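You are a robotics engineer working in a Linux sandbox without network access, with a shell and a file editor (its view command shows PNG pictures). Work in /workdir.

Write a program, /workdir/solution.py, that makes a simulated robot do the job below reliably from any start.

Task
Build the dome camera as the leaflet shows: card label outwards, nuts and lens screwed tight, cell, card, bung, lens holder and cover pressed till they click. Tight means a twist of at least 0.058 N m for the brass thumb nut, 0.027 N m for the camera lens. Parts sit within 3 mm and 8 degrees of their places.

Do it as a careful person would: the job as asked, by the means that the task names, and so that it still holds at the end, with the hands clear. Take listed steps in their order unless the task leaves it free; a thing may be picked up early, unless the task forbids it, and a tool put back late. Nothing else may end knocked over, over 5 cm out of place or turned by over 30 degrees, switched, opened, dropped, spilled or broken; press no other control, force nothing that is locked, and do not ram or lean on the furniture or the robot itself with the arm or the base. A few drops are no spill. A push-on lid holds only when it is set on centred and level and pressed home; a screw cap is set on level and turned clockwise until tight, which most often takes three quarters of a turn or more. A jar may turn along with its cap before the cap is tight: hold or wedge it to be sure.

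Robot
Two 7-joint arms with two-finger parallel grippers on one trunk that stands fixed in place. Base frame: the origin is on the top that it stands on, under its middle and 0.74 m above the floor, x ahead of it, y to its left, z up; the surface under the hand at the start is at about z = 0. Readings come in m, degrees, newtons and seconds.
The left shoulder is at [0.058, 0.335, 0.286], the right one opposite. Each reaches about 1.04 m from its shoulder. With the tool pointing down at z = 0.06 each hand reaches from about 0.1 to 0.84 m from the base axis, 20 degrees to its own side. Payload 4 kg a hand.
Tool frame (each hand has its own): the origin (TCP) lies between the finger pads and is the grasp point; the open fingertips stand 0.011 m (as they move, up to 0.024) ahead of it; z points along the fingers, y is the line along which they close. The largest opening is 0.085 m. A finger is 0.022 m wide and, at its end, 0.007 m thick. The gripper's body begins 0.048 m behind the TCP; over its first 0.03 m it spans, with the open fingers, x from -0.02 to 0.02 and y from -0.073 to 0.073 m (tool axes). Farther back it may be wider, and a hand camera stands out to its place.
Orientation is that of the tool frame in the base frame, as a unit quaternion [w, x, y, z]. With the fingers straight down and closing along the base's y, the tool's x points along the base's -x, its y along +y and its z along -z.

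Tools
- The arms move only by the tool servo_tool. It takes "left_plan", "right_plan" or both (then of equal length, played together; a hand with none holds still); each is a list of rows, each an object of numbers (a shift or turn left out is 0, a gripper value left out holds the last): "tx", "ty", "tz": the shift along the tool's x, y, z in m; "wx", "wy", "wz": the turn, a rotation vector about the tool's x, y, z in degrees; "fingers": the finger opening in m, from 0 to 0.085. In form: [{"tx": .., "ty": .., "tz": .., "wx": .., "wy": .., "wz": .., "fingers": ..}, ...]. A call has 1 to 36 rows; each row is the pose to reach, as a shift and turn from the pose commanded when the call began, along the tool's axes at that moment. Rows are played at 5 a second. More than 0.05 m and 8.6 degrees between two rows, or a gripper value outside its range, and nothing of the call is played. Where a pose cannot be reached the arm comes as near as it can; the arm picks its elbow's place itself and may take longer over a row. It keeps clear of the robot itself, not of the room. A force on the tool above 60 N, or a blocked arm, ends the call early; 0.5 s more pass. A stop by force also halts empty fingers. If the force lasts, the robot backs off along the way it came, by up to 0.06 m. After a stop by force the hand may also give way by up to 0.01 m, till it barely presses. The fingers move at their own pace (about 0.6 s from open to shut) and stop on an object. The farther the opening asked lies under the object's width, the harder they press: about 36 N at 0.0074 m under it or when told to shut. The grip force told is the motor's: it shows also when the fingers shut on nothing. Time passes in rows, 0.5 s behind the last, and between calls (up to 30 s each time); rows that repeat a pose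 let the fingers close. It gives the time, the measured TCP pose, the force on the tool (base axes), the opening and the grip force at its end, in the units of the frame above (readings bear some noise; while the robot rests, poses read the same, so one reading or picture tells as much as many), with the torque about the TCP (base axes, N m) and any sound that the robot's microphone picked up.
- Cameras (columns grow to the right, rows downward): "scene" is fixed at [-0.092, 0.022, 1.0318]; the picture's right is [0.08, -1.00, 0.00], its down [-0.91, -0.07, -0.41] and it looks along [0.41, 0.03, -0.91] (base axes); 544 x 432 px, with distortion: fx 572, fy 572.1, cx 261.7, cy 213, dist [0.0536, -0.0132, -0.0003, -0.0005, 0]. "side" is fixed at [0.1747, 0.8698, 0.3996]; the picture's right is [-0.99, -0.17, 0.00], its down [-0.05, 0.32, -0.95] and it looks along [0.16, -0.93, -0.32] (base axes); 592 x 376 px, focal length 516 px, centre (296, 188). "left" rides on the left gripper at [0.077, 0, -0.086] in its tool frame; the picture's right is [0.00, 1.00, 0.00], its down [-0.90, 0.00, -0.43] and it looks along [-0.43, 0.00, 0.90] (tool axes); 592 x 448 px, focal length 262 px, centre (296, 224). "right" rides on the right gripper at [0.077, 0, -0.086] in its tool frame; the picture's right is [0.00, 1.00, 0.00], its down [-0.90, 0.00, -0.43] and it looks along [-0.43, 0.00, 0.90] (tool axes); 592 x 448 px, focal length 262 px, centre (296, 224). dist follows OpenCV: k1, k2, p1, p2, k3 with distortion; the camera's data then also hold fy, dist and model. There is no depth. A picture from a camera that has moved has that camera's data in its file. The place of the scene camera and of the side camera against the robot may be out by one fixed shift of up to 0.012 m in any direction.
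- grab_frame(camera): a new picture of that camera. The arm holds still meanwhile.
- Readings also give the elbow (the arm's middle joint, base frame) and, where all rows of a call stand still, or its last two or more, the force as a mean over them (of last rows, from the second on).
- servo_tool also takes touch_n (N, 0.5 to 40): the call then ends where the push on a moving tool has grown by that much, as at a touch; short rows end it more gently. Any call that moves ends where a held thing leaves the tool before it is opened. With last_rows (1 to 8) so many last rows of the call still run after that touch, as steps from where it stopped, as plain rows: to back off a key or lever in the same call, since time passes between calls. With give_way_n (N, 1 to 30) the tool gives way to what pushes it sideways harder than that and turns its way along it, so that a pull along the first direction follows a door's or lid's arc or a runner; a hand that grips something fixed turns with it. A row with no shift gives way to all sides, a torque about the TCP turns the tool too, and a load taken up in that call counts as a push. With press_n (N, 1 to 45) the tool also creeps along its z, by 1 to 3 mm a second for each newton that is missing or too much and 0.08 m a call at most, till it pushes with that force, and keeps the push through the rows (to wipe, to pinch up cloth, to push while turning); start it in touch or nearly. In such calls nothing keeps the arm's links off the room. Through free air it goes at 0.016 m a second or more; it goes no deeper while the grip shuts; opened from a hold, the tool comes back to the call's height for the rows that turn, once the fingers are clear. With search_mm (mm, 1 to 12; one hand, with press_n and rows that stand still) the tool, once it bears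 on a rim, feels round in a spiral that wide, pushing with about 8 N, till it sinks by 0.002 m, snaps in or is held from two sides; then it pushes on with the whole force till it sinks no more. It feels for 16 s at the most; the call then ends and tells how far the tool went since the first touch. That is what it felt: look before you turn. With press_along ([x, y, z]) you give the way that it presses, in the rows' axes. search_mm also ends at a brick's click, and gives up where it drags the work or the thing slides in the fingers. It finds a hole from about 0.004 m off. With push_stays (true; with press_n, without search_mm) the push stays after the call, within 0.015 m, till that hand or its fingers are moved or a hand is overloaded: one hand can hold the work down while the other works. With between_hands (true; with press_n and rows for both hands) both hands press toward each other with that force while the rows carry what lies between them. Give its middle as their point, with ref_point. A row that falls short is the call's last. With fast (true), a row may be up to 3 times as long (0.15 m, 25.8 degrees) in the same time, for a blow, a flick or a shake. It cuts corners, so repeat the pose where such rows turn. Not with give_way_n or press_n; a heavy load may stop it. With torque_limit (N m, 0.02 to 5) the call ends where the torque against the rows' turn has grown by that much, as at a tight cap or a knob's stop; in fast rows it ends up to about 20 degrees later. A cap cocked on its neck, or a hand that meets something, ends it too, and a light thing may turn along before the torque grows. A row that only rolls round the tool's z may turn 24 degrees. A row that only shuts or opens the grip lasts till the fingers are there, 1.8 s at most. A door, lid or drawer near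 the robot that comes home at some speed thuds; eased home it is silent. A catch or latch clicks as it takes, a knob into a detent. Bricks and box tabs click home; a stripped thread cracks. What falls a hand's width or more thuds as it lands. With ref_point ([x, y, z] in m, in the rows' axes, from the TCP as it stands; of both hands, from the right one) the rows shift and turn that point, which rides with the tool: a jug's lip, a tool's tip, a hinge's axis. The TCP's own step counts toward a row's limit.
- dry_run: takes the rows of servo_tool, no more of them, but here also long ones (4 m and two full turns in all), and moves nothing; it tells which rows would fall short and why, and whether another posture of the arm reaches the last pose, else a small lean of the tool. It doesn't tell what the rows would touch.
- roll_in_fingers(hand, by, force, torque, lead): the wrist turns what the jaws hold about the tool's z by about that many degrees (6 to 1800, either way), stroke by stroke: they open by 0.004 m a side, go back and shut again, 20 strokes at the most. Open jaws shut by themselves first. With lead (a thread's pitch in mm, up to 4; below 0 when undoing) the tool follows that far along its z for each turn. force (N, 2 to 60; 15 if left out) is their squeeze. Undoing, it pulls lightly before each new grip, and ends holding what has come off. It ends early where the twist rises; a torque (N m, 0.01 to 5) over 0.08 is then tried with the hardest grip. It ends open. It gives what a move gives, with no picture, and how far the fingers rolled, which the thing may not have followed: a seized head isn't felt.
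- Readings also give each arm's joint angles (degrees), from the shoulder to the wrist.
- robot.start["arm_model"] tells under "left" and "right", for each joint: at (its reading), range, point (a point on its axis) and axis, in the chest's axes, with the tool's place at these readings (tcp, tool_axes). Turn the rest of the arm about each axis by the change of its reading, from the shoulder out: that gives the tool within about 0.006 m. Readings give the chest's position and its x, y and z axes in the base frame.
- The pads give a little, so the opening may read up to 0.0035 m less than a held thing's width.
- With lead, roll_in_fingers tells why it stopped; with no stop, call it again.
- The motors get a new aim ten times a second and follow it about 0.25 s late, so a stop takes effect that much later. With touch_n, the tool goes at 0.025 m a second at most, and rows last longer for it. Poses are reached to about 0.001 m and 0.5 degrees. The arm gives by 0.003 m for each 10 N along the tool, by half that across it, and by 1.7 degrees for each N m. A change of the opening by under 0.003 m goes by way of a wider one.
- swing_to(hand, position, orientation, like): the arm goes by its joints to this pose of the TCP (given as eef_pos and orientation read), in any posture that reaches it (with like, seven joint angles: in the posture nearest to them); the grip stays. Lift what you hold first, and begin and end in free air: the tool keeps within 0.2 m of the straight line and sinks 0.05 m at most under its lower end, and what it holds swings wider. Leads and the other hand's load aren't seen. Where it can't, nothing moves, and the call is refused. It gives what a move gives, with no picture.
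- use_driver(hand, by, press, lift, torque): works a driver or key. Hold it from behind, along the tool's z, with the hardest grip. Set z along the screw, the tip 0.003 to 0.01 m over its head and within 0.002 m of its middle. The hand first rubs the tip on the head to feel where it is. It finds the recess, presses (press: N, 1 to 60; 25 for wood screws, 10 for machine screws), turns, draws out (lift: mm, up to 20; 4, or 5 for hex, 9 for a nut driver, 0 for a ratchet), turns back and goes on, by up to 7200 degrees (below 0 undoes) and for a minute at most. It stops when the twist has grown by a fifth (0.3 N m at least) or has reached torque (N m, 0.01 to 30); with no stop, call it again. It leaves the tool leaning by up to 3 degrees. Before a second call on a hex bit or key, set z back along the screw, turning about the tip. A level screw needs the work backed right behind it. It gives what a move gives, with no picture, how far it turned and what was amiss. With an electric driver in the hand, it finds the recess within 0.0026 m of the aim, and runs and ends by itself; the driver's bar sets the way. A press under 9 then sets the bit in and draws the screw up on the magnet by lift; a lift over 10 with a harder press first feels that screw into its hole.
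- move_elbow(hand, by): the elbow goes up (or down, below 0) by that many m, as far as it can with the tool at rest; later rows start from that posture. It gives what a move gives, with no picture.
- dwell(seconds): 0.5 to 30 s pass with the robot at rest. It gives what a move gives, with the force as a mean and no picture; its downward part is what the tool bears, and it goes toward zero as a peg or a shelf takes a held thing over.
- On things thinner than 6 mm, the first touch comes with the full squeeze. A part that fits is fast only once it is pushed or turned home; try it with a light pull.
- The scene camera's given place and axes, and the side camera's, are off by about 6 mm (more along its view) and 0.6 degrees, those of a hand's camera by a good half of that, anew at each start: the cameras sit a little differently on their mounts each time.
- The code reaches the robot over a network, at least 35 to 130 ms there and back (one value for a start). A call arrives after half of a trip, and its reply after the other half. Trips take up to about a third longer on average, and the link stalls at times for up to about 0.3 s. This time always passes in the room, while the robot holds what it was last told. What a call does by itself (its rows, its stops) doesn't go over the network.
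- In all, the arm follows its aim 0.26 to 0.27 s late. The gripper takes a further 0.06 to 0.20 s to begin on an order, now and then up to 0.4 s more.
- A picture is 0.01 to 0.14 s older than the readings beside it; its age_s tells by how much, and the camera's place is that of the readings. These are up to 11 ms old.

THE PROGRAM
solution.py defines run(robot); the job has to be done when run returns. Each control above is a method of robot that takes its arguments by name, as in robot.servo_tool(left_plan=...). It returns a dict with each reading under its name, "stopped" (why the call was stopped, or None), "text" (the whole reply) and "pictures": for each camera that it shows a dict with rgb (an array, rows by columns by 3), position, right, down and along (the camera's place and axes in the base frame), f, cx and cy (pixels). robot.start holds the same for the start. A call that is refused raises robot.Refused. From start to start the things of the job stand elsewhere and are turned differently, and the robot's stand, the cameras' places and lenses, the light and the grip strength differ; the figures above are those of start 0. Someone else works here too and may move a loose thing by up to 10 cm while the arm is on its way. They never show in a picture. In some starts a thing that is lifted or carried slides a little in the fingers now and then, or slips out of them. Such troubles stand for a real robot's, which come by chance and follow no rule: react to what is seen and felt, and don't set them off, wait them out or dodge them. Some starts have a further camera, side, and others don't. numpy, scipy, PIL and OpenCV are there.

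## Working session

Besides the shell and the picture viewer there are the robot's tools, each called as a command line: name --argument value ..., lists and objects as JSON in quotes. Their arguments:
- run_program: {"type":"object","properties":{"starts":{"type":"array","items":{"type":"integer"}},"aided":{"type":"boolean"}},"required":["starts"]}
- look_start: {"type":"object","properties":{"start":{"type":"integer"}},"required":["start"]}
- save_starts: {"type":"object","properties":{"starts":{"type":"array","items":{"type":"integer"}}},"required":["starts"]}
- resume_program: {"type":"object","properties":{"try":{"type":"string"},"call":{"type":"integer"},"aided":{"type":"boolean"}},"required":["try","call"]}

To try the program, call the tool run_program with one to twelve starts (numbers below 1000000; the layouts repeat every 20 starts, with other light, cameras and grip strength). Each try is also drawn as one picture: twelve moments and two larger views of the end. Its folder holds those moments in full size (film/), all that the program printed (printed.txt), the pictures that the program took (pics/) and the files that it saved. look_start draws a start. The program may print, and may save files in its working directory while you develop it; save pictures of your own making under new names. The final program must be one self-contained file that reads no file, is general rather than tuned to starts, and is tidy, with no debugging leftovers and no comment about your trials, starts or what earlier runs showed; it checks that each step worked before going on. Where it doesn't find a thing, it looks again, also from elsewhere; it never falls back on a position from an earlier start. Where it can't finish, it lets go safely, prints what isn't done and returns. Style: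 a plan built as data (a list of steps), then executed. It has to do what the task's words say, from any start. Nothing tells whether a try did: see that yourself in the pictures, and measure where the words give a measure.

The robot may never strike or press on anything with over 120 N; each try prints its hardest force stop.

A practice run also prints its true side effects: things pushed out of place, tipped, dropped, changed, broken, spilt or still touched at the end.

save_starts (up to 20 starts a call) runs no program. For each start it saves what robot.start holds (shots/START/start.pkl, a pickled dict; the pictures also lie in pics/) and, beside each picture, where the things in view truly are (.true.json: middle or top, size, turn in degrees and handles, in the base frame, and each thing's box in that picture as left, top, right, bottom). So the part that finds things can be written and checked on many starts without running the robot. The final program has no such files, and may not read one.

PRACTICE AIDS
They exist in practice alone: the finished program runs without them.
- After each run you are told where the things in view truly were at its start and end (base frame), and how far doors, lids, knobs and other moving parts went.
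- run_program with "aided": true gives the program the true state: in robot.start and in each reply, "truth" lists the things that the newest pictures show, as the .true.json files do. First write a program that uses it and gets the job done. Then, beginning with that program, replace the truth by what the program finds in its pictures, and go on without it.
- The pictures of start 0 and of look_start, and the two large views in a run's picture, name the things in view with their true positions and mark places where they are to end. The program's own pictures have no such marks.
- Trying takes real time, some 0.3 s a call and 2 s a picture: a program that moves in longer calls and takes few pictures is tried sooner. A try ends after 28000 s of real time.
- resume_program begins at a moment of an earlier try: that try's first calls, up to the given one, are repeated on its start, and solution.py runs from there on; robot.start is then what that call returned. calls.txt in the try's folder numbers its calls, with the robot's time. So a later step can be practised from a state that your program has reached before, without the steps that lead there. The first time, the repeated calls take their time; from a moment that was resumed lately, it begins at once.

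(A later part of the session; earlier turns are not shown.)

```bash
cd /workdir; cat src/e_bench.py src/f_find.py
```

```text
# ---------------------------------------------------------------- the work place

TABLE = block((-900, 900), (-900, 900), (-50, 0))
MAT = block((-115, 185), (-380, 380), (0, MAT_Z / MM))
WALLS = [block((-600, 600), (-900, -610), (0, 1500)), block((395, 900), (-900, 900), (0, 1500))]
LEAFLET = block((0, 100), (-222, 225), (0, 310)).moved(Pose(mm(206, 0, 5), turn(Y * 30)))
STANDS = ([post(0, 0, 66, (8, 14)), block((62, 84), (-20, 20), (8, 18)), post(8, -200, 10, (8, 20)), post(-65, 305, 10, (8, 20)),
           post(10, -135, 8, (8, 24)), block((-69, -61), (235, 265), (8, 20))]
          + [block((66, 78), (-10, 10), (8, 16)).moved(Pose(np.zeros(3), turn(Z * yaw))) for yaw in (45, 135, 225, 315)]
          + [block((-5, 35), (y - 20, y + 20), (8, 17)) for y in (165, 265)])
HOMES = {CARD: (-65, 250, 8.3), BLUE_BOARD: (15, 165, 17.3), GREEN_BOARD: (15, 265, 17.3), RING: (10, -135, 17.3)}
CAMERA_AT = mm(77, 0, -86)
CAMERA_AXES = np.array([[0, 1, 0], [-0.903, 0, -0.43], [-0.43, 0, 0.903]]).T


class Bench:
    """What is known of the work place. The kit's mat, its stands and the room are placed from the base as first seen."""

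    def __init__(self):
        self.mat = self.base = None
        self.loose, self.fitted, self.fixtures = [], [], []

    def set_base(self, pose):
        self.mat, self.base = Pose(pose.at), Pose(pose.at)
        self.fixtures = self.on_mat([TABLE, MAT, LEAFLET] + WALLS + STANDS)

    def on_mat(self, solids):
        return [solid.moved(self.mat) for solid in solids] if self.mat else []

    def built(self):
        """The base and the parts fitted to it, whose poses are kept in the base's frame."""
        pieces = BASE.pieces + [solid for part in self.fitted for solid in part.solids()]
        return [piece.moved(self.base) for piece in pieces] if self.base else []

    def assembly(self):
        pieces = [solid for part in self.fitted for solid in part.solids() if solid.paint]
        return Part(Kind("assembly", BASE.pieces + pieces), self.base)

    def everything(self, but=None):
        return TRUNK + self.fixtures + self.built() + [solid for part in self.loose if part is not but for solid in part.solids()]

    def floors(self, point):
        """The heights on which a small part near that point may rest, the one right under it first."""
        columns = point * [1, 1, 0] + np.r_[[np.zeros(3)], circle(4) * 0.007]
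        tops = [(solid.bounds[1][2], solid) for solid in self.fixtures + self.built() if min(solid.half[:2]) > 0.016]
        heights = [max(top for top, solid in tops + [(0, TABLE)]
                       if top < 0.05 and solid.distance((column + Z * (top - 1e-4))[None])[0] < 0) for column in columns]
        return list(dict.fromkeys(np.round(heights, 4)))

    def missing(self):
        kinds = [part.kind for part in self.loose + self.fitted]
        return [kind for kind in KIT if kinds.count(kind) < kind.count]

    def occupants(self, part):
        """The loose parts that are believed to be where this one is."""
        return [other for other in self.loose
                if np.linalg.norm(other.middle - part.middle) < 0.7 * (other.kind.radius + part.kind.radius)]

    def note(self, part):
        """Takes in a loose part. It ousts what was believed in its place, and a doubtful one too many of its kind."""
        self.loose = [other for other in self.loose if other not in self.occupants(part)] + [part]
        alike = sorted((other for other in self.loose if other.kind is part.kind and other is not part),
                       key=lambda other: (other.checked, other.score))
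        if alike and sum(other.kind is part.kind for other in self.loose + self.fitted) > part.kind.count:
            self.loose.remove(alike[0])


class Hand(Arm):
    """An arm with its camera."""

    def __init__(self, link, name, bench):
        super().__init__(link, name, bench.everything)
        self.bench, self.camera = bench, Camera()

    def look(self, covers=()):
        """A picture, in which what lies behind the robot itself, the leaflet and those covers is masked."""
        self.rest()
        picture = self.link.call("grab_frame", camera=self.name)["pictures"][self.name]
        hiding = [solid.moved(self.pose) for solid in hand_blocks(self.opening)[:9]] + self.body()[:14] + self.other.body()
        return View(dict(picture, position=self.pose.place(CAMERA_AT)), self.camera, hiding + TRUNK + list(covers))

    def can_reach(self, pose, opening, onward=(), but=None):
        """Whether the arm has a posture for the pose and the onward path while the other arm is parked."""
        solids = self.bench.everything(but) + self.other.parked_body()
        return self.posture_for(pose, solids, self.shape(opening), onward) is not None

    def effort(self, pose):
        """About how many seconds it takes this hand to get there."""
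        unparking = 8 * (self.other.pose.at[2] < PARK_Z - 0.05)
        roll = abs(wrap(pose.yaw - heading(pose.at - self.shoulder) - 180))
        return (unparking + np.linalg.norm(pose.at - self.aim.at) * 5 + abs(wrap(pose.yaw - self.aim.yaw)) / 40
                + max(0, roll - 120) / 10)

    def go(self, pose, fingers=None, onward=()):
        self.other.park()
        self.travel(pose, fingers, onward)


def aimed(point, distance, yaw, lean=0):
    """The tool pose that has the point in the middle of the hand's picture."""
    axes = tool_axes(yaw, lean)
    return Pose(point - axes @ (CAMERA_AXES[:, 2] * distance + CAMERA_AT), axes)


def in_frame(pose, points):
    """Which points a picture from that tool pose would show well."""
    local = (pose @ Pose(CAMERA_AT, CAMERA_AXES)).local(points)
    across, down = (local[:, :2] / np.maximum(local[:, 2:], 0.01)).T
    clear = (down < 0.1) | ((np.abs(across) < 0.25) & (down < 0.55))
    return (np.abs(across) < 1) & (down > -0.75) & clear & (np.linalg.norm(local, axis=1) < SIGHT - 0.03)


# ---------------------------------------------------------------- finding the parts

LIKELY, PLAIN, SURE = 0.15, 0.27, 0.45


class Finder:
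    """Looks for the base and the parts, and keeps the bench's knowledge of them true."""

    def __init__(self, hands, bench):
        self.hands, self.bench = hands, bench

    def find_base(self):
        views = []
        for x, y in ((0.33, 0.2), (0.42, 0.14), (0.28, 0.3)):
            for hand in sorted(self.hands, key=lambda hand: -hand.pose.at[1] * hand.side):
                hand.travel(Pose(np.array([x, y * hand.side, 0.27]), tool_axes(0)), WIDE)
                views.append(hand.look())
            base = find_base(views[-2:])
            if base.score > 0.12 and self.calibrate(base):
                return
        raise Trouble("the base is not to be seen")

    def calibrate(self, base):
        """Looks at the base from all round with each hand. That tells how the cameras sit, and the base's true place."""
        self.bench.set_base(base.pose)
        found = []
        for hand in self.hands:
            hand.splay = np.degrees(np.arcsin(np.clip((base.pose.at[1] * hand.side + 0.065) / 0.28, 0, 0.85)))
        for hand in self.hands:
            views = []
            for yaw, lean in ((0, 0), (60, 25), (90, -25), (180, 0), (135, 25)):
                with suppress(Trouble):
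                    hand.go(aimed(base.pose.at + Z * 0.02, 0.19, yaw * hand.side, lean))
                    views.append(hand.look())
            found.append(calibrate(views, hand.camera, base) if len(views) > 2 else Part(BASE, base.pose))
        self.bench.set_base(Pose(np.mean([part.pose.at for part in found], axis=0)))
        return min(part.score for part in found) > 0.35

    def follow_base(self, view, covering=()):
        """The base has some play in its nest, so it is fitted anew to each close picture of it."""
        assembly = best_shift([view], self.bench.assembly(), spots(0.003, 0.001), covering)
        assembly = rated([view], align([view], assembly, (1, 1, 0, 0, 0, 0.7), covering=covering), covering)
        if assembly.score > LIKELY:
            self.bench.base = assembly.pose

    def scout(self, centre, radius):
        """Pictures that together show the ground within the radius of the centre."""
        bench = self.bench
        cells = bench.mat.at + np.array(list(product(np.arange(-0.34, 0.28, 0.02), np.arange(-0.48, 0.49, 0.02), [0.012])))
        tall = bench.on_mat([LEAFLET]) + TRUNK + [post(*hand.shoulder[:2] / MM, 55, (0, 300)) for hand in self.hands]
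        cells = cells[(cells[:, 0] > 0) & (flat_distance(cells, centre) < radius)
                      & np.all([solid.distance(cells) > 0.01 for solid in tall], axis=0)]
        aims = bench.mat.at + np.array(list(product(np.arange(-0.25, 0.2, 0.07), np.arange(-0.4, 0.41, 0.08), [0.012])))
        twist = self.twist = getattr(self, "twist", -17) + 17
        poses = [aimed(aim, 0.24, yaw + twist) for aim in aims[flat_distance(aims, centre) < radius + 0.1]
                 for yaw in range(0, 360, 45)]
        options = list(product(self.hands, poses))
        framed = np.array([in_frame(pose, cells) for _, pose in options]).reshape(len(options), len(cells))
        wanted, views = np.ones(len(cells)), []
        while len(views) < 24 and len(cells) and (framed @ wanted).max() > min(2.5, 0.03 * len(cells)):
            gains = framed @ wanted / np.array([12 + hand.effort(pose) for hand, pose in options])
            for index in np.argsort(-gains)[:np.count_nonzero(gains > 0.3 * gains.max())]:
                (hand, pose), expected = options[index], framed[index].copy()
                framed[index] = False
                with suppress(Trouble):
                    if hand.can_reach(pose, WIDE):
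                        hand.go(pose, WIDE)
                        views.append(hand.look(bench.on_mat([LEAFLET])))
                        wanted *= np.where(self.bares(views[-1], cells), 0.01, np.where(expected, 0.5, 1))
                        break
        return views

    def bares(self, view, points):
        """Which points the picture shows, and not behind the cover."""
        covers = [solid for part in self.bench.loose if part.kind is COVER for solid in part.solids()]
        rays = np.linspace(points, view.pose.at, 24)[:12].reshape(-1, 3)
        hidden = np.any([(solid.distance(rays) < 0).reshape(12, -1) for solid in covers] + [np.zeros((12, len(points)))], axis=(0, 1))
        return view.shows(points) & ~hidden

    def guesses(self, views, kinds, odd):
        """The best fit of each kind to each thing that stands out in the pictures, the best first."""
        bench, found = self.bench, []
        known = [solid for part in bench.loose if part.checked or part.kind not in SCATTERED for solid in part.solids()]
        for kind in kinds:
            scale, height = (1, 0.012) if kind.radius < 0.02 else (3, MAT_Z + 0.7 * kind.height)
            points = []
            for point in np.vstack([view.blobs(scale, height) for view in views] + [np.empty((0, 3))]):
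                if all(flat_distance(point, other) > 0.008 for other in points) and clearance(known, point[None]) > 0.002:
                    points.append(point)
            for point in points:
                near = sorted((view for view in views if view.shows(point[None])[0]),
                              key=lambda view: np.linalg.norm(view.pose.at - point))[:2]
                if near:
                    floor = bench.floors(point)[0]
                    found.append(fit(near, [resting(kind, axes, point, floor) for axes in stances(kind, odd)], 0.014 + 0.1 * kind.radius))
        placed = [bench.base.place(part.middle) for part in bench.fitted if part.kind in kinds]
        return sorted((part for part in found if part.score > LIKELY
                       and all(np.linalg.norm(part.middle - middle) > 0.008 for middle in placed)), key=lambda part: -part.score)

    def search(self, around=None):
        """Looks till every part of the kit is accounted for: near that point first, then everywhere, then once more."""
        bench = self.bench
        for centre, radius in [(around, 0.125), (around, 0.19)] * (around is not None) + [(bench.mat.at, 1)] * 2:
            views, doubted = self.scout(centre, radius), []
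            for large, odd in ((True, False), (False, False), (False, True)):
                kinds = [kind for kind in bench.missing() if (kind.radius > 0.02) == large]
                for guess in self.guesses(views, kinds, odd):
                    rivals = bench.occupants(guess)
                    if guess.kind not in bench.missing() or any(rival.checked or rival.kind is guess.kind for rival in rivals):
                        continue
                    if guess.score > SURE and not (odd or rivals):
                        bench.note(guess)
                    elif guess.score > max([PLAIN * (not odd)] + [0.7 * rival.score for rival in rivals]):
                        tried = [other for other in doubted if other.kind is guess.kind]
                        if len(tried) < 6 and all(flat_distance(other.middle, guess.middle) > 0.015 for other in tried):
                            doubted.append(guess)
                            self.inspect(guess)
            if not bench.missing():
                return

    def close_views(self, part):
        """Two pictures of the part from different sides."""
        point, views = part.middle, []
        distances = np.array([0.16, 0.21, 0.27]) + part.kind.height * (part.kind is COVER)
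        options = [(hand, aimed(point, distance, yaw, lean), 4 * rank + abs(lean) / 8) for hand in self.hands
                   for rank, distance in enumerate(distances) for yaw in range(0, 360, 30) for lean in (0, 20, -25, -45)]
        solids = [solid for solid in self.bench.everything() if solid.distance(point[None])[0] > 0.002 and solid.bounds[1][2] > 0.03]
        solids = [solid for solid in solids if not any(np.allclose(solid.pose.at, own.pose.at) for own in part.solids())]

        def cost(option):
            hand, pose, penalty = option
            apart = min([90] + [angle_between(pose.place(CAMERA_AT) - point, view.pose.at - point) for view in views])
            return hand.effort(pose) + penalty + max(0, 35 - apart)

        for _ in range(2):
            options.sort(key=cost)
            while options:
                hand, pose, _ = options.pop(0)
                ray = np.linspace(point, pose.place(CAMERA_AT), 30)[3:]
                with suppress(Trouble):
                    if clearance(solids, ray, below=0) > 0.005 and hand.can_reach(pose, WIDE):
                        hand.go(pose, WIDE)
                        views.append(hand.look())
                        break
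        if not views:
            raise Trouble(f"no hand gets a look at the {part.kind.name}")
        return views

    def inspect(self, guess):
        """Takes a close look at a guess and notes what truly is there. Gives that part, or None."""
        bench, point = self.bench, guess.middle
        views = self.close_views(guess)
        bench.loose = [part for part in bench.loose if part not in bench.occupants(guess)]

        def best_of(kind, odd):
            poses = [resting(kind, axes, point, floor) for floor in bench.floors(point) for axes in stances(kind, odd)]
            return fit(views, poses + [guess] * (kind is guess.kind), 0.007)

        part = fit(views, [guess], 0.004) if guess.kind not in SCATTERED else guess
        if guess.kind in SCATTERED:
            part = max((best_of(kind, False) for kind in SCATTERED), key=lambda part: part.score)
            part = max([part] + [best_of(kind, True) for kind in {guess.kind, part.kind}], key=lambda part: part.score)
        elif part.score < PLAIN:
            part = max(best_of(guess.kind, False), best_of(guess.kind, True), key=lambda part: part.score)
        free = rated(views, align(views, part, (1.5, 1.5, 1.5, 6, 6, 3), reaches=(3, 2, 1.5)))
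        part = free if free.score > part.score + 0.03 and angle_between(free.pose.axes[:, 2], part.pose.axes[:, 2]) > 4 else part
        if part.score < (PLAIN if part.kind in SCATTERED else LIKELY):
            return None
        part.checked = True
        bench.note(part)
        return part

    def locate(self, kind):
        """A loose part of that kind, just seen from close by."""
        bench = self.bench
        for _ in range(6):
            parts = sorted((part for part in bench.loose if part.kind is kind), key=lambda part: (part.pose.tilt > 10, -part.score))
            if not parts:
                self.search()
                if not any(part.kind is kind for part in bench.loose):
                    break
                continue
            part = self.inspect(parts[0])
            if part and part.kind is kind:
                return part
            self.search(parts[0].middle)
        raise Trouble(f"the {kind.name} is not to be found")
```

```bash
cd /workdir; cat dev/e5.py dev/rec.py dev/ds.py dev/vx.py dev/t7.py tru.py; cat lg
```

```text
SHORT={'clock cell':CELL,'drying capsule':CAPSULE,'cable hole bung':BUNG,'memory card':CARD,'blue circuit board':BLUE_BOARD,'board spacer':SPACER,'green sensor board':GREEN_BOARD,'brass thumb nut':NUT,'lens holder':HOLDER,'night lamp ring':RING,'camera lens':LENS,'lens collar':COLLAR,'dome cover':COVER}
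import os, sys, json
# kind: width, tips above foot, yaws
GR={CELL:(14,14,None),CAPSULE:(13,12,None),BUNG:(19,11,None),CARD:(2.1,20,(90,-90)),BLUE_BOARD:(56,-3,(90,-90)),GREEN_BOARD:(56,-3,(90,-90)),SPACER:(12,4,None),NUT:(13.5,4,None),HOLDER:(20,5.5,(0,90,180,-90)),RING:(50,-1,None),LENS:(20,10,None),COLLAR:(31,6,None),COVER:(53,54,None)}
# kind, seat, entry z, how
SEQ=[(CELL,(6,-45.3,14),24,'press'),(CAPSULE,(6,45.3,14),23.5,'set'),(BUNG,(45.2,-22,14.5),23.5,'press'),(CARD,(-46.6,0,15),29,'press'),(BLUE_BOARD,(0,0,20.5),43,'set')]+[(SPACER,(x,y,22.1),43,'set') for x,y in STUDS]+[(GREEN_BOARD,(0,0,34.1),43,'set')]+[(NUT,(x,y,35.7),43,'screw') for x,y in STUDS]+[(HOLDER,(0,0,35.7),40,'press'),(RING,(0,0,45.7),56,'set'),(LENS,(0,0,48.7),56,'screw'),(COLLAR,(0,0,49.7),70,'set'),(COVER,(0,0,14),24,'press')]
def grasp(k, pose, yaw):
    w, tips, _ = GR[k]
    return pose @ Pose(Z * (tips * MM + tip_reach(w * MM)), tool_axes(yaw))
def run(robot):
    start = int(os.getcwd().split('start')[-1]); var = start // 20 % 3
    rec = Recorder(robot); link = Link(rec); bench = Bench(); note = rec.note
    H = {h: Hand(link, h, bench) for h in ('left', 'right')}; H['left'].other = H['right']; H['right'].other = H['left']
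    def look(a, tag): rec.tag = tag; return a.look()
    sys.path.insert(0, '/workdir'); cwd = os.getcwd(); os.chdir('/workdir'); from tru import things; T = things(start % 20); os.chdir(cwd)
    vs = []
    for a in sorted(H.values(), key=lambda a: -a.pose.at[1] * a.side):
        a.swing(Pose(np.array([0.33, 0.2 * a.side, 0.27]), tool_axes(0)), TRUNK + a.other.body(), WIDE, []); vs.append(look(a, 'first'))
    ring = [t for t in T if t['name'].startswith('night')][0]['centre']
    base = Part(BASE, Pose(np.array([ring[0] - .01, ring[1] + .135, 0]))); bench.base = base; b = base.pose.at
    for a in H.values(): a.splay = np.degrees(np.arcsin(np.clip((b[1] * a.side + 0.40 - 0.335) / 0.28, 0, 0.85)))
    for a in (H['left'], H['right']):
        a.other.park(); vs = []
        for yaw, lean in ((0, 0), (60, 25), (90, -25), (180, 0), (135, 25)):
            try: a.travel(a.aimed(b + Z * 0.02, 0.17, yaw * a.side, lean)); vs.append(look(a, 'calib'))
            except Trouble as e: note('calib', yaw, lean, e)
        B = calibrate(vs, a.camera, base); note('CAL', a.name, (B.pose.at - b) * 1e3, B.pose.yaw, B.score, a.camera.offset.at * 1e3, rotvec_of(a.camera.offset.axes))
        _pk.dump((a.camera.offset.at, a.camera.offset.axes, a.camera.cast, B.pose.at, B.pose.axes, b), open(f'cal_{a.name}.pkl', 'wb'))
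    def part_of(t):
        k = SHORT[t['name']]; z = t['foot_top_z'][0]; z = 0.0083 if 0.007 < z < .01 else z
        return Part(k, Pose(np.r_[t['centre'][:2], z], turn(Z * (t['yaw'] if k is HOLDER else 0))))
    bench.loose = [part_of(t) for t in T if t['name'] in SHORT]
    if not any(p.kind is COVER for p in bench.loose): bench.loose.append(Part(COVER, Pose(b + mm(100, -295, 8.3))))
    if var == 0:
        a = H['right']
        for yaw, lean in ((-60, 30), (-120, 30), (-90, 0), (-180, 20), (0, 0)):
            try: a.travel(a.aimed(b + mm(100, -295, 50), 0.22, yaw, lean), height=0.2); look(a, 'cover')
            except Trouble as e: note('cover', yaw, lean, e)
    def near(sol): return [s for s in sol if s.half[0] < .8 and s.half[1] != .38]
    def step(k, seat, entry, how):
        w, tips, yaws = GR[k]; w *= MM; op = min(WIDE, w + (0.012 if k is not CARD else 0.02)); seat = Pose(b + mm(*seat)); best = None
        for p in [p for p in bench.loose if p.kind is k]:
            for a in H.values():
                sol = bench.everything(p) + [post(*a.other.shoulder[:2] / MM, 50, (0, 700))]
                for yaw in yaws or range(-180, 180, 15):
                    g = grasp(k, p.pose, yaw); c = clearance(near(sol), g.place(hand_points(op)))
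                    if c < 0.002 or a.posture_for(g.backed(0.08), bench.tall(), op, between(g.backed(0.08), g)) is None: continue
                    s = min(c, 0.008) * 1e3 - abs(wrap(g.yaw - 90 * a.side)) / 60 - np.linalg.norm(g.at - a.shoulder) * 5
                    if best is None or s > best[0]: best = s, p, a, yaw
        if best is None: note('NO GRASP'); return True
        _, p, a, yaw = best; a.other.park()
        g = grasp(k, p.pose, yaw); a.travel(g.backed(0.07), op, onward=between(g.backed(0.07), g)); v = look(a, 'close ' + k.name)
        ts = [t for t in rec.truth if SHORT.get(t['name']) is k and np.linalg.norm((np.array(t['centre']) - b)[:2]) > 0.07]
        if ts:
            t = min(ts, key=lambda t: np.linalg.norm(np.array(t['centre']) - p.middle)); note('truth', t['centre'], t['yaw'], t['tilt'])
            if np.linalg.norm(np.array(t['centre']) - p.middle) > 0.004 and not t['tilt']:
                p.pose = part_of(t).pose; return False
        q = p
        if k not in (CARD, COVER):
            q = best_shift([v], p, spots(.004, .0005)); q = align([v], q, (2, 2, 0, 0, 0, 0 if k.round else 3)); note('seen', q.pose.at * 1e3, q.pose.yaw, 'moved', (q.pose.at - p.pose.at) * 1e3, rate([v], q))
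        g = grasp(k, q.pose, yaw); a.settle(g.backed(k.height - tips * MM + 0.006))
        r = a.servo(between(a.aim, g), touch_n=5); a.settle(g); v = look(a, 'around ' + k.name)
        if k not in (CARD, COVER):
            q2 = align([v], q, (2, 2, 0, 0, 0, 0 if k.round else 3)); note('again', (q2.pose.at - q.pose.at) * 1e3, rate([v], q2))
        a.grip(0); held = a.pose.inverse() @ q.pose; held.at[1] = 0
        if k is HOLDER or not k.round: held.axes = tool_axes(yaw).T
        r = a.servo(between(a.aim, a.aim.backed(0.03)), touch_n=15)
        if a.opening < w - 0.005 or 'left the tool' in (r['stopped'] or ''):
            note('SLIP'); a.move(a.aim.backed(0.04), op); return False
        bench.loose.remove(p); sol = bench.everything(); best = None
        for yw in yaws or range(-180, 180, 15):
            g = grasp(k, seat, yw); c = clearance(near(sol), g.place(hand_points(w + 0.003)))
            if yaws and k is not HOLDER and yw != yaw: continue
            if a.posture_for(g.backed(0.08), bench.tall(), op, between(g.backed(0.08), g)) is None: continue
            s = min(c, 0.006) * 1e3 - abs(wrap(yw - 90 * a.side)) / 90
            if best is None or s > best[0]: best = s, yw, c
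        note('seat yaw', best); axes = tool_axes(best[1]); lift = entry * MM - seat.at[2] + 0.005
        def tool(z): return Pose(seat.at + Z * z - axes @ held.at, axes)
        try: a.travel(tool(lift + 0.015 + (0.06 if k is COVER else 0)), onward=between(tool(lift), tool(0)), height=TRAVEL_Z + (0.06 if k is COVER else 0))
        except Trouble as e: note('LOST', e); return True
        v = look(a, 'held ' + k.name)
        if k is not COVER:
            h0 = Part(k, a.pose @ held); h1 = align([v], h0, (2, 0.3, 0, 0, 0, 0), a.pose.axes); h2 = align([v], h0, (2, 0.3, 2, 0, 3, 0), a.pose.axes)
            note('held', held.at * 1e3, 'fit x', a.pose.local(h1.pose.at) * 1e3, 'fit xz', a.pose.local(h2.pose.at) * 1e3, h2.pose.tilt, rate([v], h2))
        for t in rec.truth:
            if SHORT.get(t['name']) is k and np.linalg.norm(np.array(t['centre']) - a.pose.at) < 0.05: note('true in hand', a.pose.local(np.array(t['centre'])) * 1e3, t['tilt'], 'believed', (held.at - Z * k.height / 2) * 1e3)
        a.settle(tool(lift), 0.0003)
        def foot(): return (((a.pose @ held).at - b) * 1e3).round(1)
        r = a.servo(between(a.aim, tool(-0.003)), touch_n=3); a.rest(); note('first touch foot', foot())
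        if foot()[2] > seat.at[2] * 1e3 + 3 and how != 'screw' and k is not COVER:
            a.servo([a.aim] * 5, press_n=6, search_mm=3); note('searched foot', foot())
        if how == 'screw':
            if var == 1: a.servo([a.aim] * 5, press_n=4, search_mm=2); note('searched foot', foot())
            else: a.servo([a.aim] * 5, press_n=3); note('pressed foot', foot())
            look(a, 'onthread ' + k.name)
            for i in range(8):
                r = link.call('roll_in_fingers', hand=a.name, by=360, force=(20, 30, 15)[var], torque=(0.075 if k is NUT else 0.04), lead=(1.0, 0.7, 2.0)[var]); a.aim = a.pose; note('rolled foot', foot())
                look(a, 'rolled ' + k.name); note([(t['yaw'], t['foot_top_z']) for t in rec.truth if SHORT.get(t['name']) is k and np.linalg.norm((np.array(t['centre']) - seat.at)[:2]) < 0.012])
                if r['stopped']: break
        else:
            for f in ((6, 10, 14, 18, 24, 32, 40) if how == 'press' else (4,)):
                r = a.servo([a.aim] * 8, press_n=f); note('press', f, 'foot', foot())
                if r.get('heard'): break
            a.servo([a.aim] * 6, press_n=1); note('eased foot', foot())
            look(a, 'seated ' + k.name)
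        a.grip(w + 0.003); a.move(a.aim.backed(0.06)); v = look(a, 'placed ' + k.name)
        for t in rec.truth:
            if SHORT.get(t['name']) is k and np.linalg.norm((np.array(t['centre']) - seat.at)[:2]) < 0.02: note('TRUTH', (np.array(t['centre']) - b) * 1e3, t['yaw'], t['tilt'], t['foot_top_z'])
        bench.fitted.append(Part(k, seat)); return True
    for s in SEQ:
        note('=====', s[0].name)
        for i in range(4):
            if step(*s): break
    for a in H.values(): a.park()

# ---- development harness (never part of the final program)
import pickle as _pk, time as _tm
np.set_printoptions(precision=4, suppress=True, linewidth=170)
def extra(text):
    keep = [l for l in text.split('\n') if l.strip() and not l.startswith(('left_', 'right_', 'time', 'chest', 'left joints', 'right joints', 'hardest', 'stops so'))]
    return ' | '.join(keep)[:400]
class Recorder:
    def __init__(s, robot):
        s._r = robot; s.start = robot.start; s.Refused = robot.Refused; s.n = 0; s.pics = 0; s.tag = ''
        s.log = open('log.txt', 'w'); s.meta = open('meta.pkl', 'wb'); s.last = robot.start
        _pk.dump({k: v for k, v in robot.start.items() if k != 'pictures'}, s.meta)
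    def note(s, *a):
        print('#', *a, file=s.log, flush=True)
    def __getattr__(s, name):
        def call(**k):
            try: r = getattr(s._r, name)(**k)
            except s.Refused as e:
                s.note('REFUSED', name, e); raise
            if name != 'dry_run': s.n += 1
            if 'left_eef_pos' in r: s.last = r
            if name == 'grab_frame':
                s.truth = r.get('truth') or []; c = k['camera']; m = {a: b for a, b in r['pictures'][c].items() if a != 'rgb'}
                m.update(camera=c, index=s.pics, call=s.n, tag=s.tag, truth=r.get('truth'), reading={a: b for a, b in s.last.items() if a.startswith(('left_', 'right_'))})
                _pk.dump(m, s.meta); s.meta.flush()
                print(s.n, 'PIC', s.pics, c, s.tag, file=s.log, flush=True); s.pics += 1
            elif 'left_eef_pos' in r:
                h = k.get('hand') or ('left' if 'left_plan' in k else 'right' if 'right_plan' in k else getattr(s, 'h', 'right')); s.h = h
                q = r[h + '_orientation']; A = Rotation.from_quat(np.roll(q, -1)).as_matrix(); P = Pose(np.array(r[h + '_eef_pos']), A)
                o = {a: (round(b, 3) if isinstance(b, float) else b) for a, b in k.items() if not a.endswith('_plan') and a not in ('hand', 'position', 'orientation', 'like')}
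                ex = {a: b for a, b in r.items() if not a.startswith(('left', 'right', 'chest')) and a not in ('text', 'pictures', 'truth', 'time', 'stopped', 'hardest press of base, trunk or arm so far', 'stops so far')}
                print(s.n, 't%.0f' % r['time'], name[:5], h[0], len(k.get(h + '_plan', [])), o or '', 'p', (P.at * 1000).round(1), 'yaw %.1f tilt %.1f' % (wrap(P.yaw), 180 - P.tilt), 'F', r[h + '_wrist_force'], 'Tz', r[h + '_torque'][2],
                      'op %.1f g %.0f' % (r[h + '_opening'] * 1000, r[h + '_finger_force']), 'j3 %.0f j7 %.0f' % (r[h + '_joint angles'][2], r[h + '_joint angles'][6]), r['stopped'] or '', ex or '', extra(r['text']), file=s.log, flush=True)
            return r
        return call
import sys,glob,pickle,cv2,numpy as np,os
sys.path.insert(0,'/workdir/dev'); from mont import mont
np.set_printoptions(precision=4,suppress=True,linewidth=170)
SHORT={'clock cell':'cell','drying capsule':'capsule','cable hole bung':'bung','memory card':'card','blue circuit board':'blue board','board spacer':'spacer','green sensor board':'green board','brass thumb nut':'nut','lens holder':'holder','night lamp ring':'ring','camera lens':'lens','lens collar':'collar','dome cover':'cover','dome camera base':'base','dome camera leaflet':'leaflet'}
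def load(run):
    f=open(run+'/meta.pkl','rb');start=pickle.load(f);ms=[]
    while True:
        try: ms.append(pickle.load(f))
        except Exception: break
    fs=[p for p in sorted(glob.glob(run+'/pics/*.png'),key=lambda p:int(os.path.basename(p).split('_')[0])) if not os.path.basename(p).startswith('000_')]
    fs=fs[len(fs)-len(ms):] if len(fs)>len(ms) else fs
    for m,p in zip(ms,fs): m['file']=p
    return start,ms[:len(fs)]
def rgb(m): return cv2.imread(m['file'])[...,::-1]
def pj(m,X):
    q=(np.array(X)-m['position'])@np.array([m['right'],m['down'],m['along']]).T
    return q[...,:2]/q[...,2:]*m['f']+[m['cx'],m['cy']],q[...,2]
def crop(m,X,half_m,size,gain=1.3):
    u,d=pj(m,X);h=half_m/d*m['f'];s=size/(2*h)
    M=np.array([[s,0,size/2-s*u[0]],[0,s,size/2-s*u[1]]])
    return np.clip(cv2.warpAffine(cv2.imread(m['file']),M,(size,size),flags=cv2.INTER_CUBIC)*gain,0,255).astype(np.uint8)
RUNS=sorted(glob.glob('/workdir/runs/00[567]_*'))
import time
from ds import *
import ds
for f in sorted(glob.glob('/workdir/src/*.py')): exec(compile(open(f).read().replace('from dataclasses','from dataclasses'),f,'exec'),globals())
KN={'cell':CELL,'capsule':CAPSULE,'bung':BUNG,'card':CARD,'blue board':BLUE_BOARD,'spacer':SPACER,'green board':GREEN_BOARD,'nut':NUT,'holder':HOLDER,'ring':RING,'lens':LENS,'collar':COLLAR,'cover':COVER}
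class FR:
    def __init__(s,start): s.start=start
def arms_of(start):
    l=Link(FR(start));A={h:Arm(l,h,list) for h in('left','right')};A['left'].other=A['right'];A['right'].other=A['left'];return l,A
def mkview(m,l,A,cam,extra=()):
    l.reading=m['reading'];a=A[m['camera']]
    c,r=a.balls(a.joints)
    hid=[s.moved(a.pose) for s in hand_blocks(a.opening)[:9]]+[Solid(Pose(x),np.full(3,y),True) for x,y in zip(c[:30:2],r[:30:2])]+a.other.body()+TRUNK+list(extra)
    v=View(dict(m,rgb=ds.rgb(m),position=a.pose.place(CAMERA_AT)),cam,hid);v.m=m;v.tool=a.pose;return v
def show(v,parts,X,half,size,gain=1.5,covering=()):
    u=v.project(np.array(X));h=half/v.pose.local(np.array(X))[2]*v.focus;s=size/(2*h)
    M=np.array([[s,0,size/2-s*u[0]],[0,s,size/2-s*u[1]]])
    im=np.clip(cv2.warpAffine(cv2.imread(v.m['file']),M,(size,size),flags=cv2.INTER_CUBIC)*gain,0,255).astype(np.uint8)
    for p in parts:
        pts=outline(p.kind,p.pose.local(v.pose.at),[c.moved(p.pose.inverse()) for c in covering])[0];px=v.project(p.pose.place(pts));fr=lookup(v.free,px[None])[0]
        for q,f in zip(px@M[:,:2].T+M[:,2],fr): cv2.circle(im,tuple(np.round(q).astype(int).tolist()),1,(0,0,255) if f>.99 else (255,0,0),-1)
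    return im
def dataset(r,cal={}):
    if not cal: cal.update(pickle.load(open('/workdir/v/cal.pkl','rb')))
    s,ms=load(r);l,A=arms_of(s);cams={};B={}
    for h in A:
        at,ax,cast,bp,ba,b=cal[r,h] if (r,h) in cal else pickle.load(open(f'{r}/cal_{h}.pkl','rb'));cams[h]=Camera();cams[h].offset=Pose(at,ax);cams[h].cast=cast;B[h]=Pose(bp,ba)
    return ms,l,A,cams,B,b
from vx import *
import sys
res=[]
for r in RUNS[int(sys.argv[1]):10:2]:
    ms,l,A,cams,B,b=dataset(r);bench=Bench();bench.base=Part(BASE,Pose(b));T={}
    for m in ms:
        for t in m['truth']:
            if KN.get(SHORT.get(t['name'])) in SCATTERED and m['tag']=='survey': T[t['name'],tuple(np.round(t['centre'],2))]=t
    vs=[mkview(m,l,A,cams[m['camera']],bench.about_base([LEAFLET])) for m in ms if m['tag'] in('survey',)];t0=time.time()
    known=bench.about_base(STANDS)+[s for k,h in HOMES.items() for s in Part(k,Pose(b+mm(*h))).solids()]
    H=[];n=0
    for v in vs:
        for P in v.blobs():
            if clearance(known,P[None])<.004 or not(-.33<(P-b)[0]<.26 and abs((P-b)[1])<.47): continue
            if any(np.linalg.norm((h.middle-P)[:2])<h.kind.radius+.01 and h.score>.4 for h in H): continue
            n+=1;ws=sorted([w for w in vs if w.shows(P[None])[0] and np.linalg.norm(w.pose.at-P)<SIGHT],key=lambda w:np.linalg.norm(w.pose.at-P))[:2] or [v]
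            ks=[k for k in SCATTERED if v.has_paint(k,P)];fl=bench.floor(P)
            if not ks: continue
            best=max((fit(ws,[resting(k,ax,P,fl) for ax in stances(k,False)],.014) for k in ks),key=lambda p:p.score)
            if .06<best.score<.4: best=max([best]+[fit(ws,[resting(k,ax,P,fl) for ax in stances(k,True)],.012) for k in ks],key=lambda p:p.score)
            near=[h for h in H if np.linalg.norm((h.middle-best.middle)[:2])<.015]
            if all(h.score<best.score for h in near): H=[h for h in H if h not in near]+[best]
    print(r[-7:],n,'%.0fs'%(time.time()-t0),end=' ')
    for t in T.values():
        k=KN[SHORT[t['name']]];c=np.array(t['centre']);h=min(H,key=lambda h:np.linalg.norm(h.middle-c));d=np.linalg.norm(h.middle-c);vis=any(w.shows(c[None])[0] and np.linalg.norm(w.pose.at-c)<SIGHT for w in vs)
        if d<.012: H.remove(h);print('%s%s %.2f'%(k.name[-3:],'' if h.kind is k and abs(h.pose.tilt-t['tilt'])<15 else '(%s t%d/%d)'%(h.kind.name[-4:],h.pose.tilt,t['tilt']),h.score),end=' ')
        elif vis: print(k.name[-3:],'MISSED',end=' ')
    print('| false',[(h.kind.name[-4:],int(h.pose.tilt),round(float(h.score),2),((h.middle-b)[:2]*1e3).astype(int).tolist()) for h in sorted(H,key=lambda h:-h.score)[:3]],flush=True)
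import json,glob
def things(i):
    d={}
    for f in glob.glob(f'shots/{i}/pics/*.true.json'):
        for t in json.load(open(f))['things']:
            d[(t['name'],tuple(t['centre']))]=t
    return [d[k] for k in sorted(d)]
if __name__=='__main__':
  for i in range(20):
    print('---',i)
    for t in things(i):
        print('  ',t['name'][:14].ljust(14),t['centre'],t['yaw'],t['tilt'],t['foot_top_z'], t['size'] if i==0 else '',{k:v for k,v in t.items() if k not in('name','centre','yaw','tilt','foot_top_z','size','box')} or '')
#!/bin/bash
# lg run from-pattern [n] [width] [exclude]
sed -E 's/ j3 -?[0-9]+ j7 -?[0-9]+//; s/ +/ /g; s/np.float64//g; s/; the commanded pose is now the measured one//; s/; the commanded pose now lies on the row.s line, as far along as the tool got//g; s/\{.stopped in row[^}]*\}//; s/stopped in row ([0-9]+) \((left|right) hand\)/S\1/g; s/the force on the tool changed by as much as was asked/touch/g; s/it sank and bears again, or is held from two sides/sank/g; s/the (left|right) tool went since the first touch/went/g;s/([0-9]\.[0-9][0-9])[0-9]{3,}/\1/g' /workdir/runs/$1/log.txt | awk -v p="$2" '$0~p{f=1} f' | grep -vE "${5:-PIC|dwell}" | head -${3:-60} | cut -c1-${4:-200}
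```

```bash
cd /workdir; ls runs | tr '\n' ' '; echo; ls shots | tr '\n' ' '; echo; ls shots/0 shots/0/pics; ls runs/010_start0 2>/dev/null | head -30; cat shots/0/pics/000_scene.true.json | head -80
```

```text
002_start0 003_start0 004_start20 005_start13 005_start6 006_start0 006_start10 006_start12 006_start16 006_start17 006_start19 006_start3 006_start7 007_start25 007_start42 007_start5 008_start25 009_start25 010_start20 010_start22 010_start25 010_start40 010_start42 010_start45 010_start60 010_start62 
0 1 10 11 12 13 14 15 16 17 18 19 2 3 4 5 6 7 8 9 
shots/0:
pics
start.pkl

shots/0/pics:
000_left.json
000_left.png
000_left.true.json
000_right.json
000_right.png
000_right.true.json
000_scene.json
000_scene.png
000_scene.true.json
000_side.json
000_side.png
000_side.true.json
{"time_s": 0.0, "things": [{"name": "drying capsule", "centre": [0.152, -0.025, 0.012], "size": [0.013, 0.013, 0.024], "yaw": -26.0, "tilt": 0, "foot_top_z": [0.0, 0.024], "box": [295, 317, 303, 327]}, {"name": "blue circuit board", "centre": [0.335, 0.195, 0.023], "size": [0.056, 0.056, 0.011], "yaw": -90.0, "tilt": 0, "foot_top_z": [0.017, 0.028], "box": [172, 206, 204, 234]}, {"name": "green sensor board", "centre": [0.335, 0.295, 0.02], "size": [0.056, 0.056, 0.006], "yaw": -90.0, "tilt": 0, "foot_top_z": [0.017, 0.023], "box": [119, 203, 152, 231]}, {"name": "board spacer", "centre": [0.387, 0.356, 0.015], "size": [0.012, 0.012, 0.012], "yaw": 143.0, "tilt": 0, "foot_top_z": [0.008, 0.021], "box": [106, 187, 113, 196]}, {"name": "board spacer", "centre": [0.483, 0.034, 0.014], "size": [0.012, 0.012, 0.012], "yaw": -149.0, "tilt": 0, "foot_top_z": [0.008, 0.02], "box": [273, 154, 279, 162]}, {"name": "board spacer", "centre": [0.481, -0.001, 0.014], "size": [0.012, 0.012, 0.012], "yaw":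 56.0, "tilt": 0, "foot_top_z": [0.008, 0.02], "box": [291, 156, 296, 164]}, {"name": "night lamp ring", "centre": [0.33, -0.105, 0.02], "size": [0.05, 0.05, 0.006], "yaw": -90.0, "tilt": 0, "foot_top_z": [0.017, 0.023], "box": [332, 219, 358, 244]}, {"name": "lens collar", "centre": [0.128, 0.046, 0.009], "size": [0.031, 0.031, 0.018], "yaw": 12.0, "tilt": 0, "foot_top_z": [0.0, 0.018], "box": [249, 324, 267, 344]}, {"name": "clock cell", "centre": [0.466, 0.127, 0.021], "size": [0.014, 0.014, 0.026], "yaw": 159.0, "tilt": 0, "foot_top_z": [0.008, 0.035], "box": [225, 155, 233, 168]}, {"name": "memory card", "centre": [0.255, 0.28, 0.024], "size": [0.024, 0.002, 0.032], "yaw": -90.0, "tilt": 0, "foot_top_z": [0.008, 0.04], "box": [128, 252, 144, 257]}, {"name": "cable hole bung", "centre": [0.472, 0.275, 0.018], "size": [0.019, 0.019, 0.019], "yaw": -4.0, "tilt": 0, "foot_top_z": [0.008, 0.027], "box": [151, 149, 162, 160]}, {"name": "brass thumb nut", "centre": [0.446, -0.02, 0.013], "size": [0.014, 0.013, 0.01], "yaw": -64.0, "tilt": 0, "foot_top_z": [0.008, 0.018], "box": [298, 172, 305, 180]}, {"name": "brass thumb nut", "centre": [0.091, -0.207, 0.005], "size": [0.014, 0.013, 0.01], "yaw": 52.0, "tilt": 0, "foot_top_z": [0.0, 0.01], "box": [398, 361, 408, 370]}, {"name": "brass thumb nut", "centre": [0.518, -0.205, 0.005], "size": [0.014, 0.013, 0.01], "yaw": 149.0, "tilt": 0, "foot_top_z": [0.0, 0.01], "box": [390, 148, 398, 156]}, {"name": "lens holder", "centre": [0.262, -0.342, 0.018], "size": [0.02, 0.02, 0.02], "yaw": 60.0, "tilt": 0, "foot_top_z": [0.008, 0.028], "box": [466, 266, 483, 282]}, {"name": "camera lens", "centre": [0.153, -0.317, 0.011], "size": [0.02, 0.02, 0.021], "yaw": -138.0, "tilt": 0, "foot_top_z": [0.0, 0.021], "box": [459, 326, 472, 340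]}]}
```

View /workdir/start0/pics/000_scene.png

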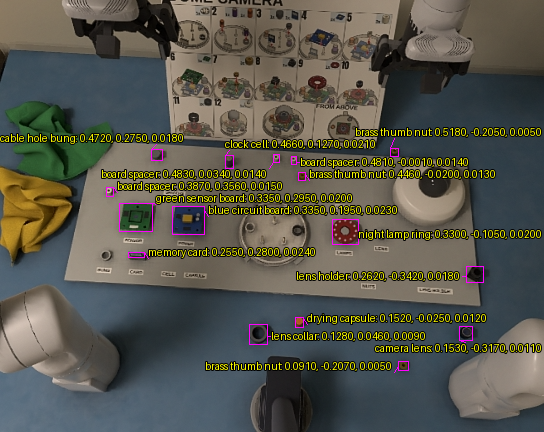

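```bash
cd /workdir; for r in runs/010_*; do echo "== $r"; grep -c . $r/log.txt; grep -E "=====|SLIP|NO GRASP|LOST" $r/log.txt | sed 's/# ===== //' | tr '\n' ',' ; echo; done; grep -h "roll_" runs/010_start22/log.txt | cut -c1-520 | head -12
```

```text
== runs/010_start20
517
cell,capsule,bung,card,blue board,spacer,spacer,spacer,green board,nut,nut,
== runs/010_start22
44
cell,
== runs/010_start25
856
cell,capsule,# SLIP,bung,card,blue board,spacer,spacer,spacer,# NO GRASP,green board,nut,nut,nut,lens holder,# NO GRASP,lamp ring,lens,collar,cover,
== runs/010_start40
522
cell,capsule,bung,card,blue board,spacer,spacer,spacer,green board,nut,nut,
== runs/010_start42
789
cell,capsule,bung,card,blue board,spacer,spacer,spacer,green board,nut,nut,nut,lens holder,# NO GRASP,lamp ring,lens,collar,cover,
== runs/010_start45
871
cell,capsule,bung,card,blue board,spacer,spacer,spacer,# NO GRASP,green board,nut,nut,nut,# SLIP,lens holder,# NO GRASP,lamp ring,lens,collar,cover,
== runs/010_start60
573
cell,capsule,# SLIP,# SLIP,# SLIP,# SLIP,bung,card,blue board,spacer,spacer,spacer,green board,nut,nut,
== runs/010_start62
829
cell,capsule,bung,card,blue board,spacer,spacer,spacer,green board,nut,nut,nut,lens holder,# NO GRASP,lamp ring,lens,collar,cover,
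```

```bash
cd /workdir; cat dev/tab.py; ls runs/010_start22 | head; tail -5 runs/010_start22/printed.txt; for r in runs/010_*; do echo "== $r"; awk '/=====/{k=$0;n=0} /# truth/{n++; t[n]=$0; if(n==2) print k, t[1], t[2]}' $r/log.txt | cut -c1-200; done
```

```text
import re,sys,glob
for r in sorted(glob.glob(sys.argv[1])):
    print(r);cur=None;out=[]
    for l in open(r+'/log.txt'):
        if l.startswith('# ====='):
            if cur: print('  ',cur.ljust(11),' '.join(out)[:230])
            cur=l[8:].strip();out=[];continue
        m=re.match(r'# (first touch|searched|pressed|eased) foot \[ *(\S+) +(\S+) +(\S+) *\]',l)
        if m: out.append(m[1][:2]+'%s'%m[4])
        m=re.search(r"since the first touch': \[(\S+), (\S+), (\S+)\]",l)
        if m: out.append('went(%.1f,%.1f)'%(float(m[1])*1e3,float(m[2])*1e3))
        m=re.search(r"'heard': '([^']*)'",l)
        if m: p=re.search(r"'press_n': (\d+)",l);out.append(m[1].upper()+'@'+(p[1] if p else '-')+('s' if 'search_mm' in l else 't' if 'touch_n' in l else ''))
        if 'roll_' in l: out.append('R'+re.search(r"rolled': (\d+)",l)[1]+('!' if 'twist at' in l else '')) if "rolled'" in l else 0
        m=re.match(r'# TRUTH \[(.*)\] (\S+) (\d+) \[(\S+),',l)
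        if m: out.append('T(%s|%s|%s)'%(','.join(m[1].replace('.','').split()[:2]),m[3],m[4][-2:]))
        if re.match('# (SLIP|LOST|NO GRASP)',l): out.append(l[2:].strip()[:60])
    print('  ',cur,' '.join(out)[:230])
cal_left.pkl
cal_right.pkl
calls.txt
film
film.png
log.txt
meta.pkl
pics
printed.txt
solution.py
    self.swing(over, solids, opening, between(over, goal) + list(onward))
    ~~~~~~~~~~^^^^^^^^^^^^^^^^^^^^^^^^^^^^^^^^^^^^^^^^^^^^^^^^^^^^^^^^^^^
  File "solution.py", line 368, in swing
    raise Trouble(f"the {self.name} arm has no posture for that place")
<run_path>.Trouble: the right arm has no posture for that place
== runs/010_start20
== runs/010_start22
== runs/010_start25
# ===== capsule # truth [0.155, -0.028, 0.012] 64.0 0 # truth [0.164, 0.025, 0.012] 65.0 0
== runs/010_start40
== runs/010_start42
== runs/010_start45
# ===== nut # truth [0.428, 0.01, 0.014] 53.0 0 # truth [0.382, -0.078, 0.013] 48.0 0
== runs/010_start60
# ===== capsule # truth [0.152, -0.025, 0.012] -26.0 0 # truth [0.143, -0.036, 0.007] -41.0 90
== runs/010_start62
```

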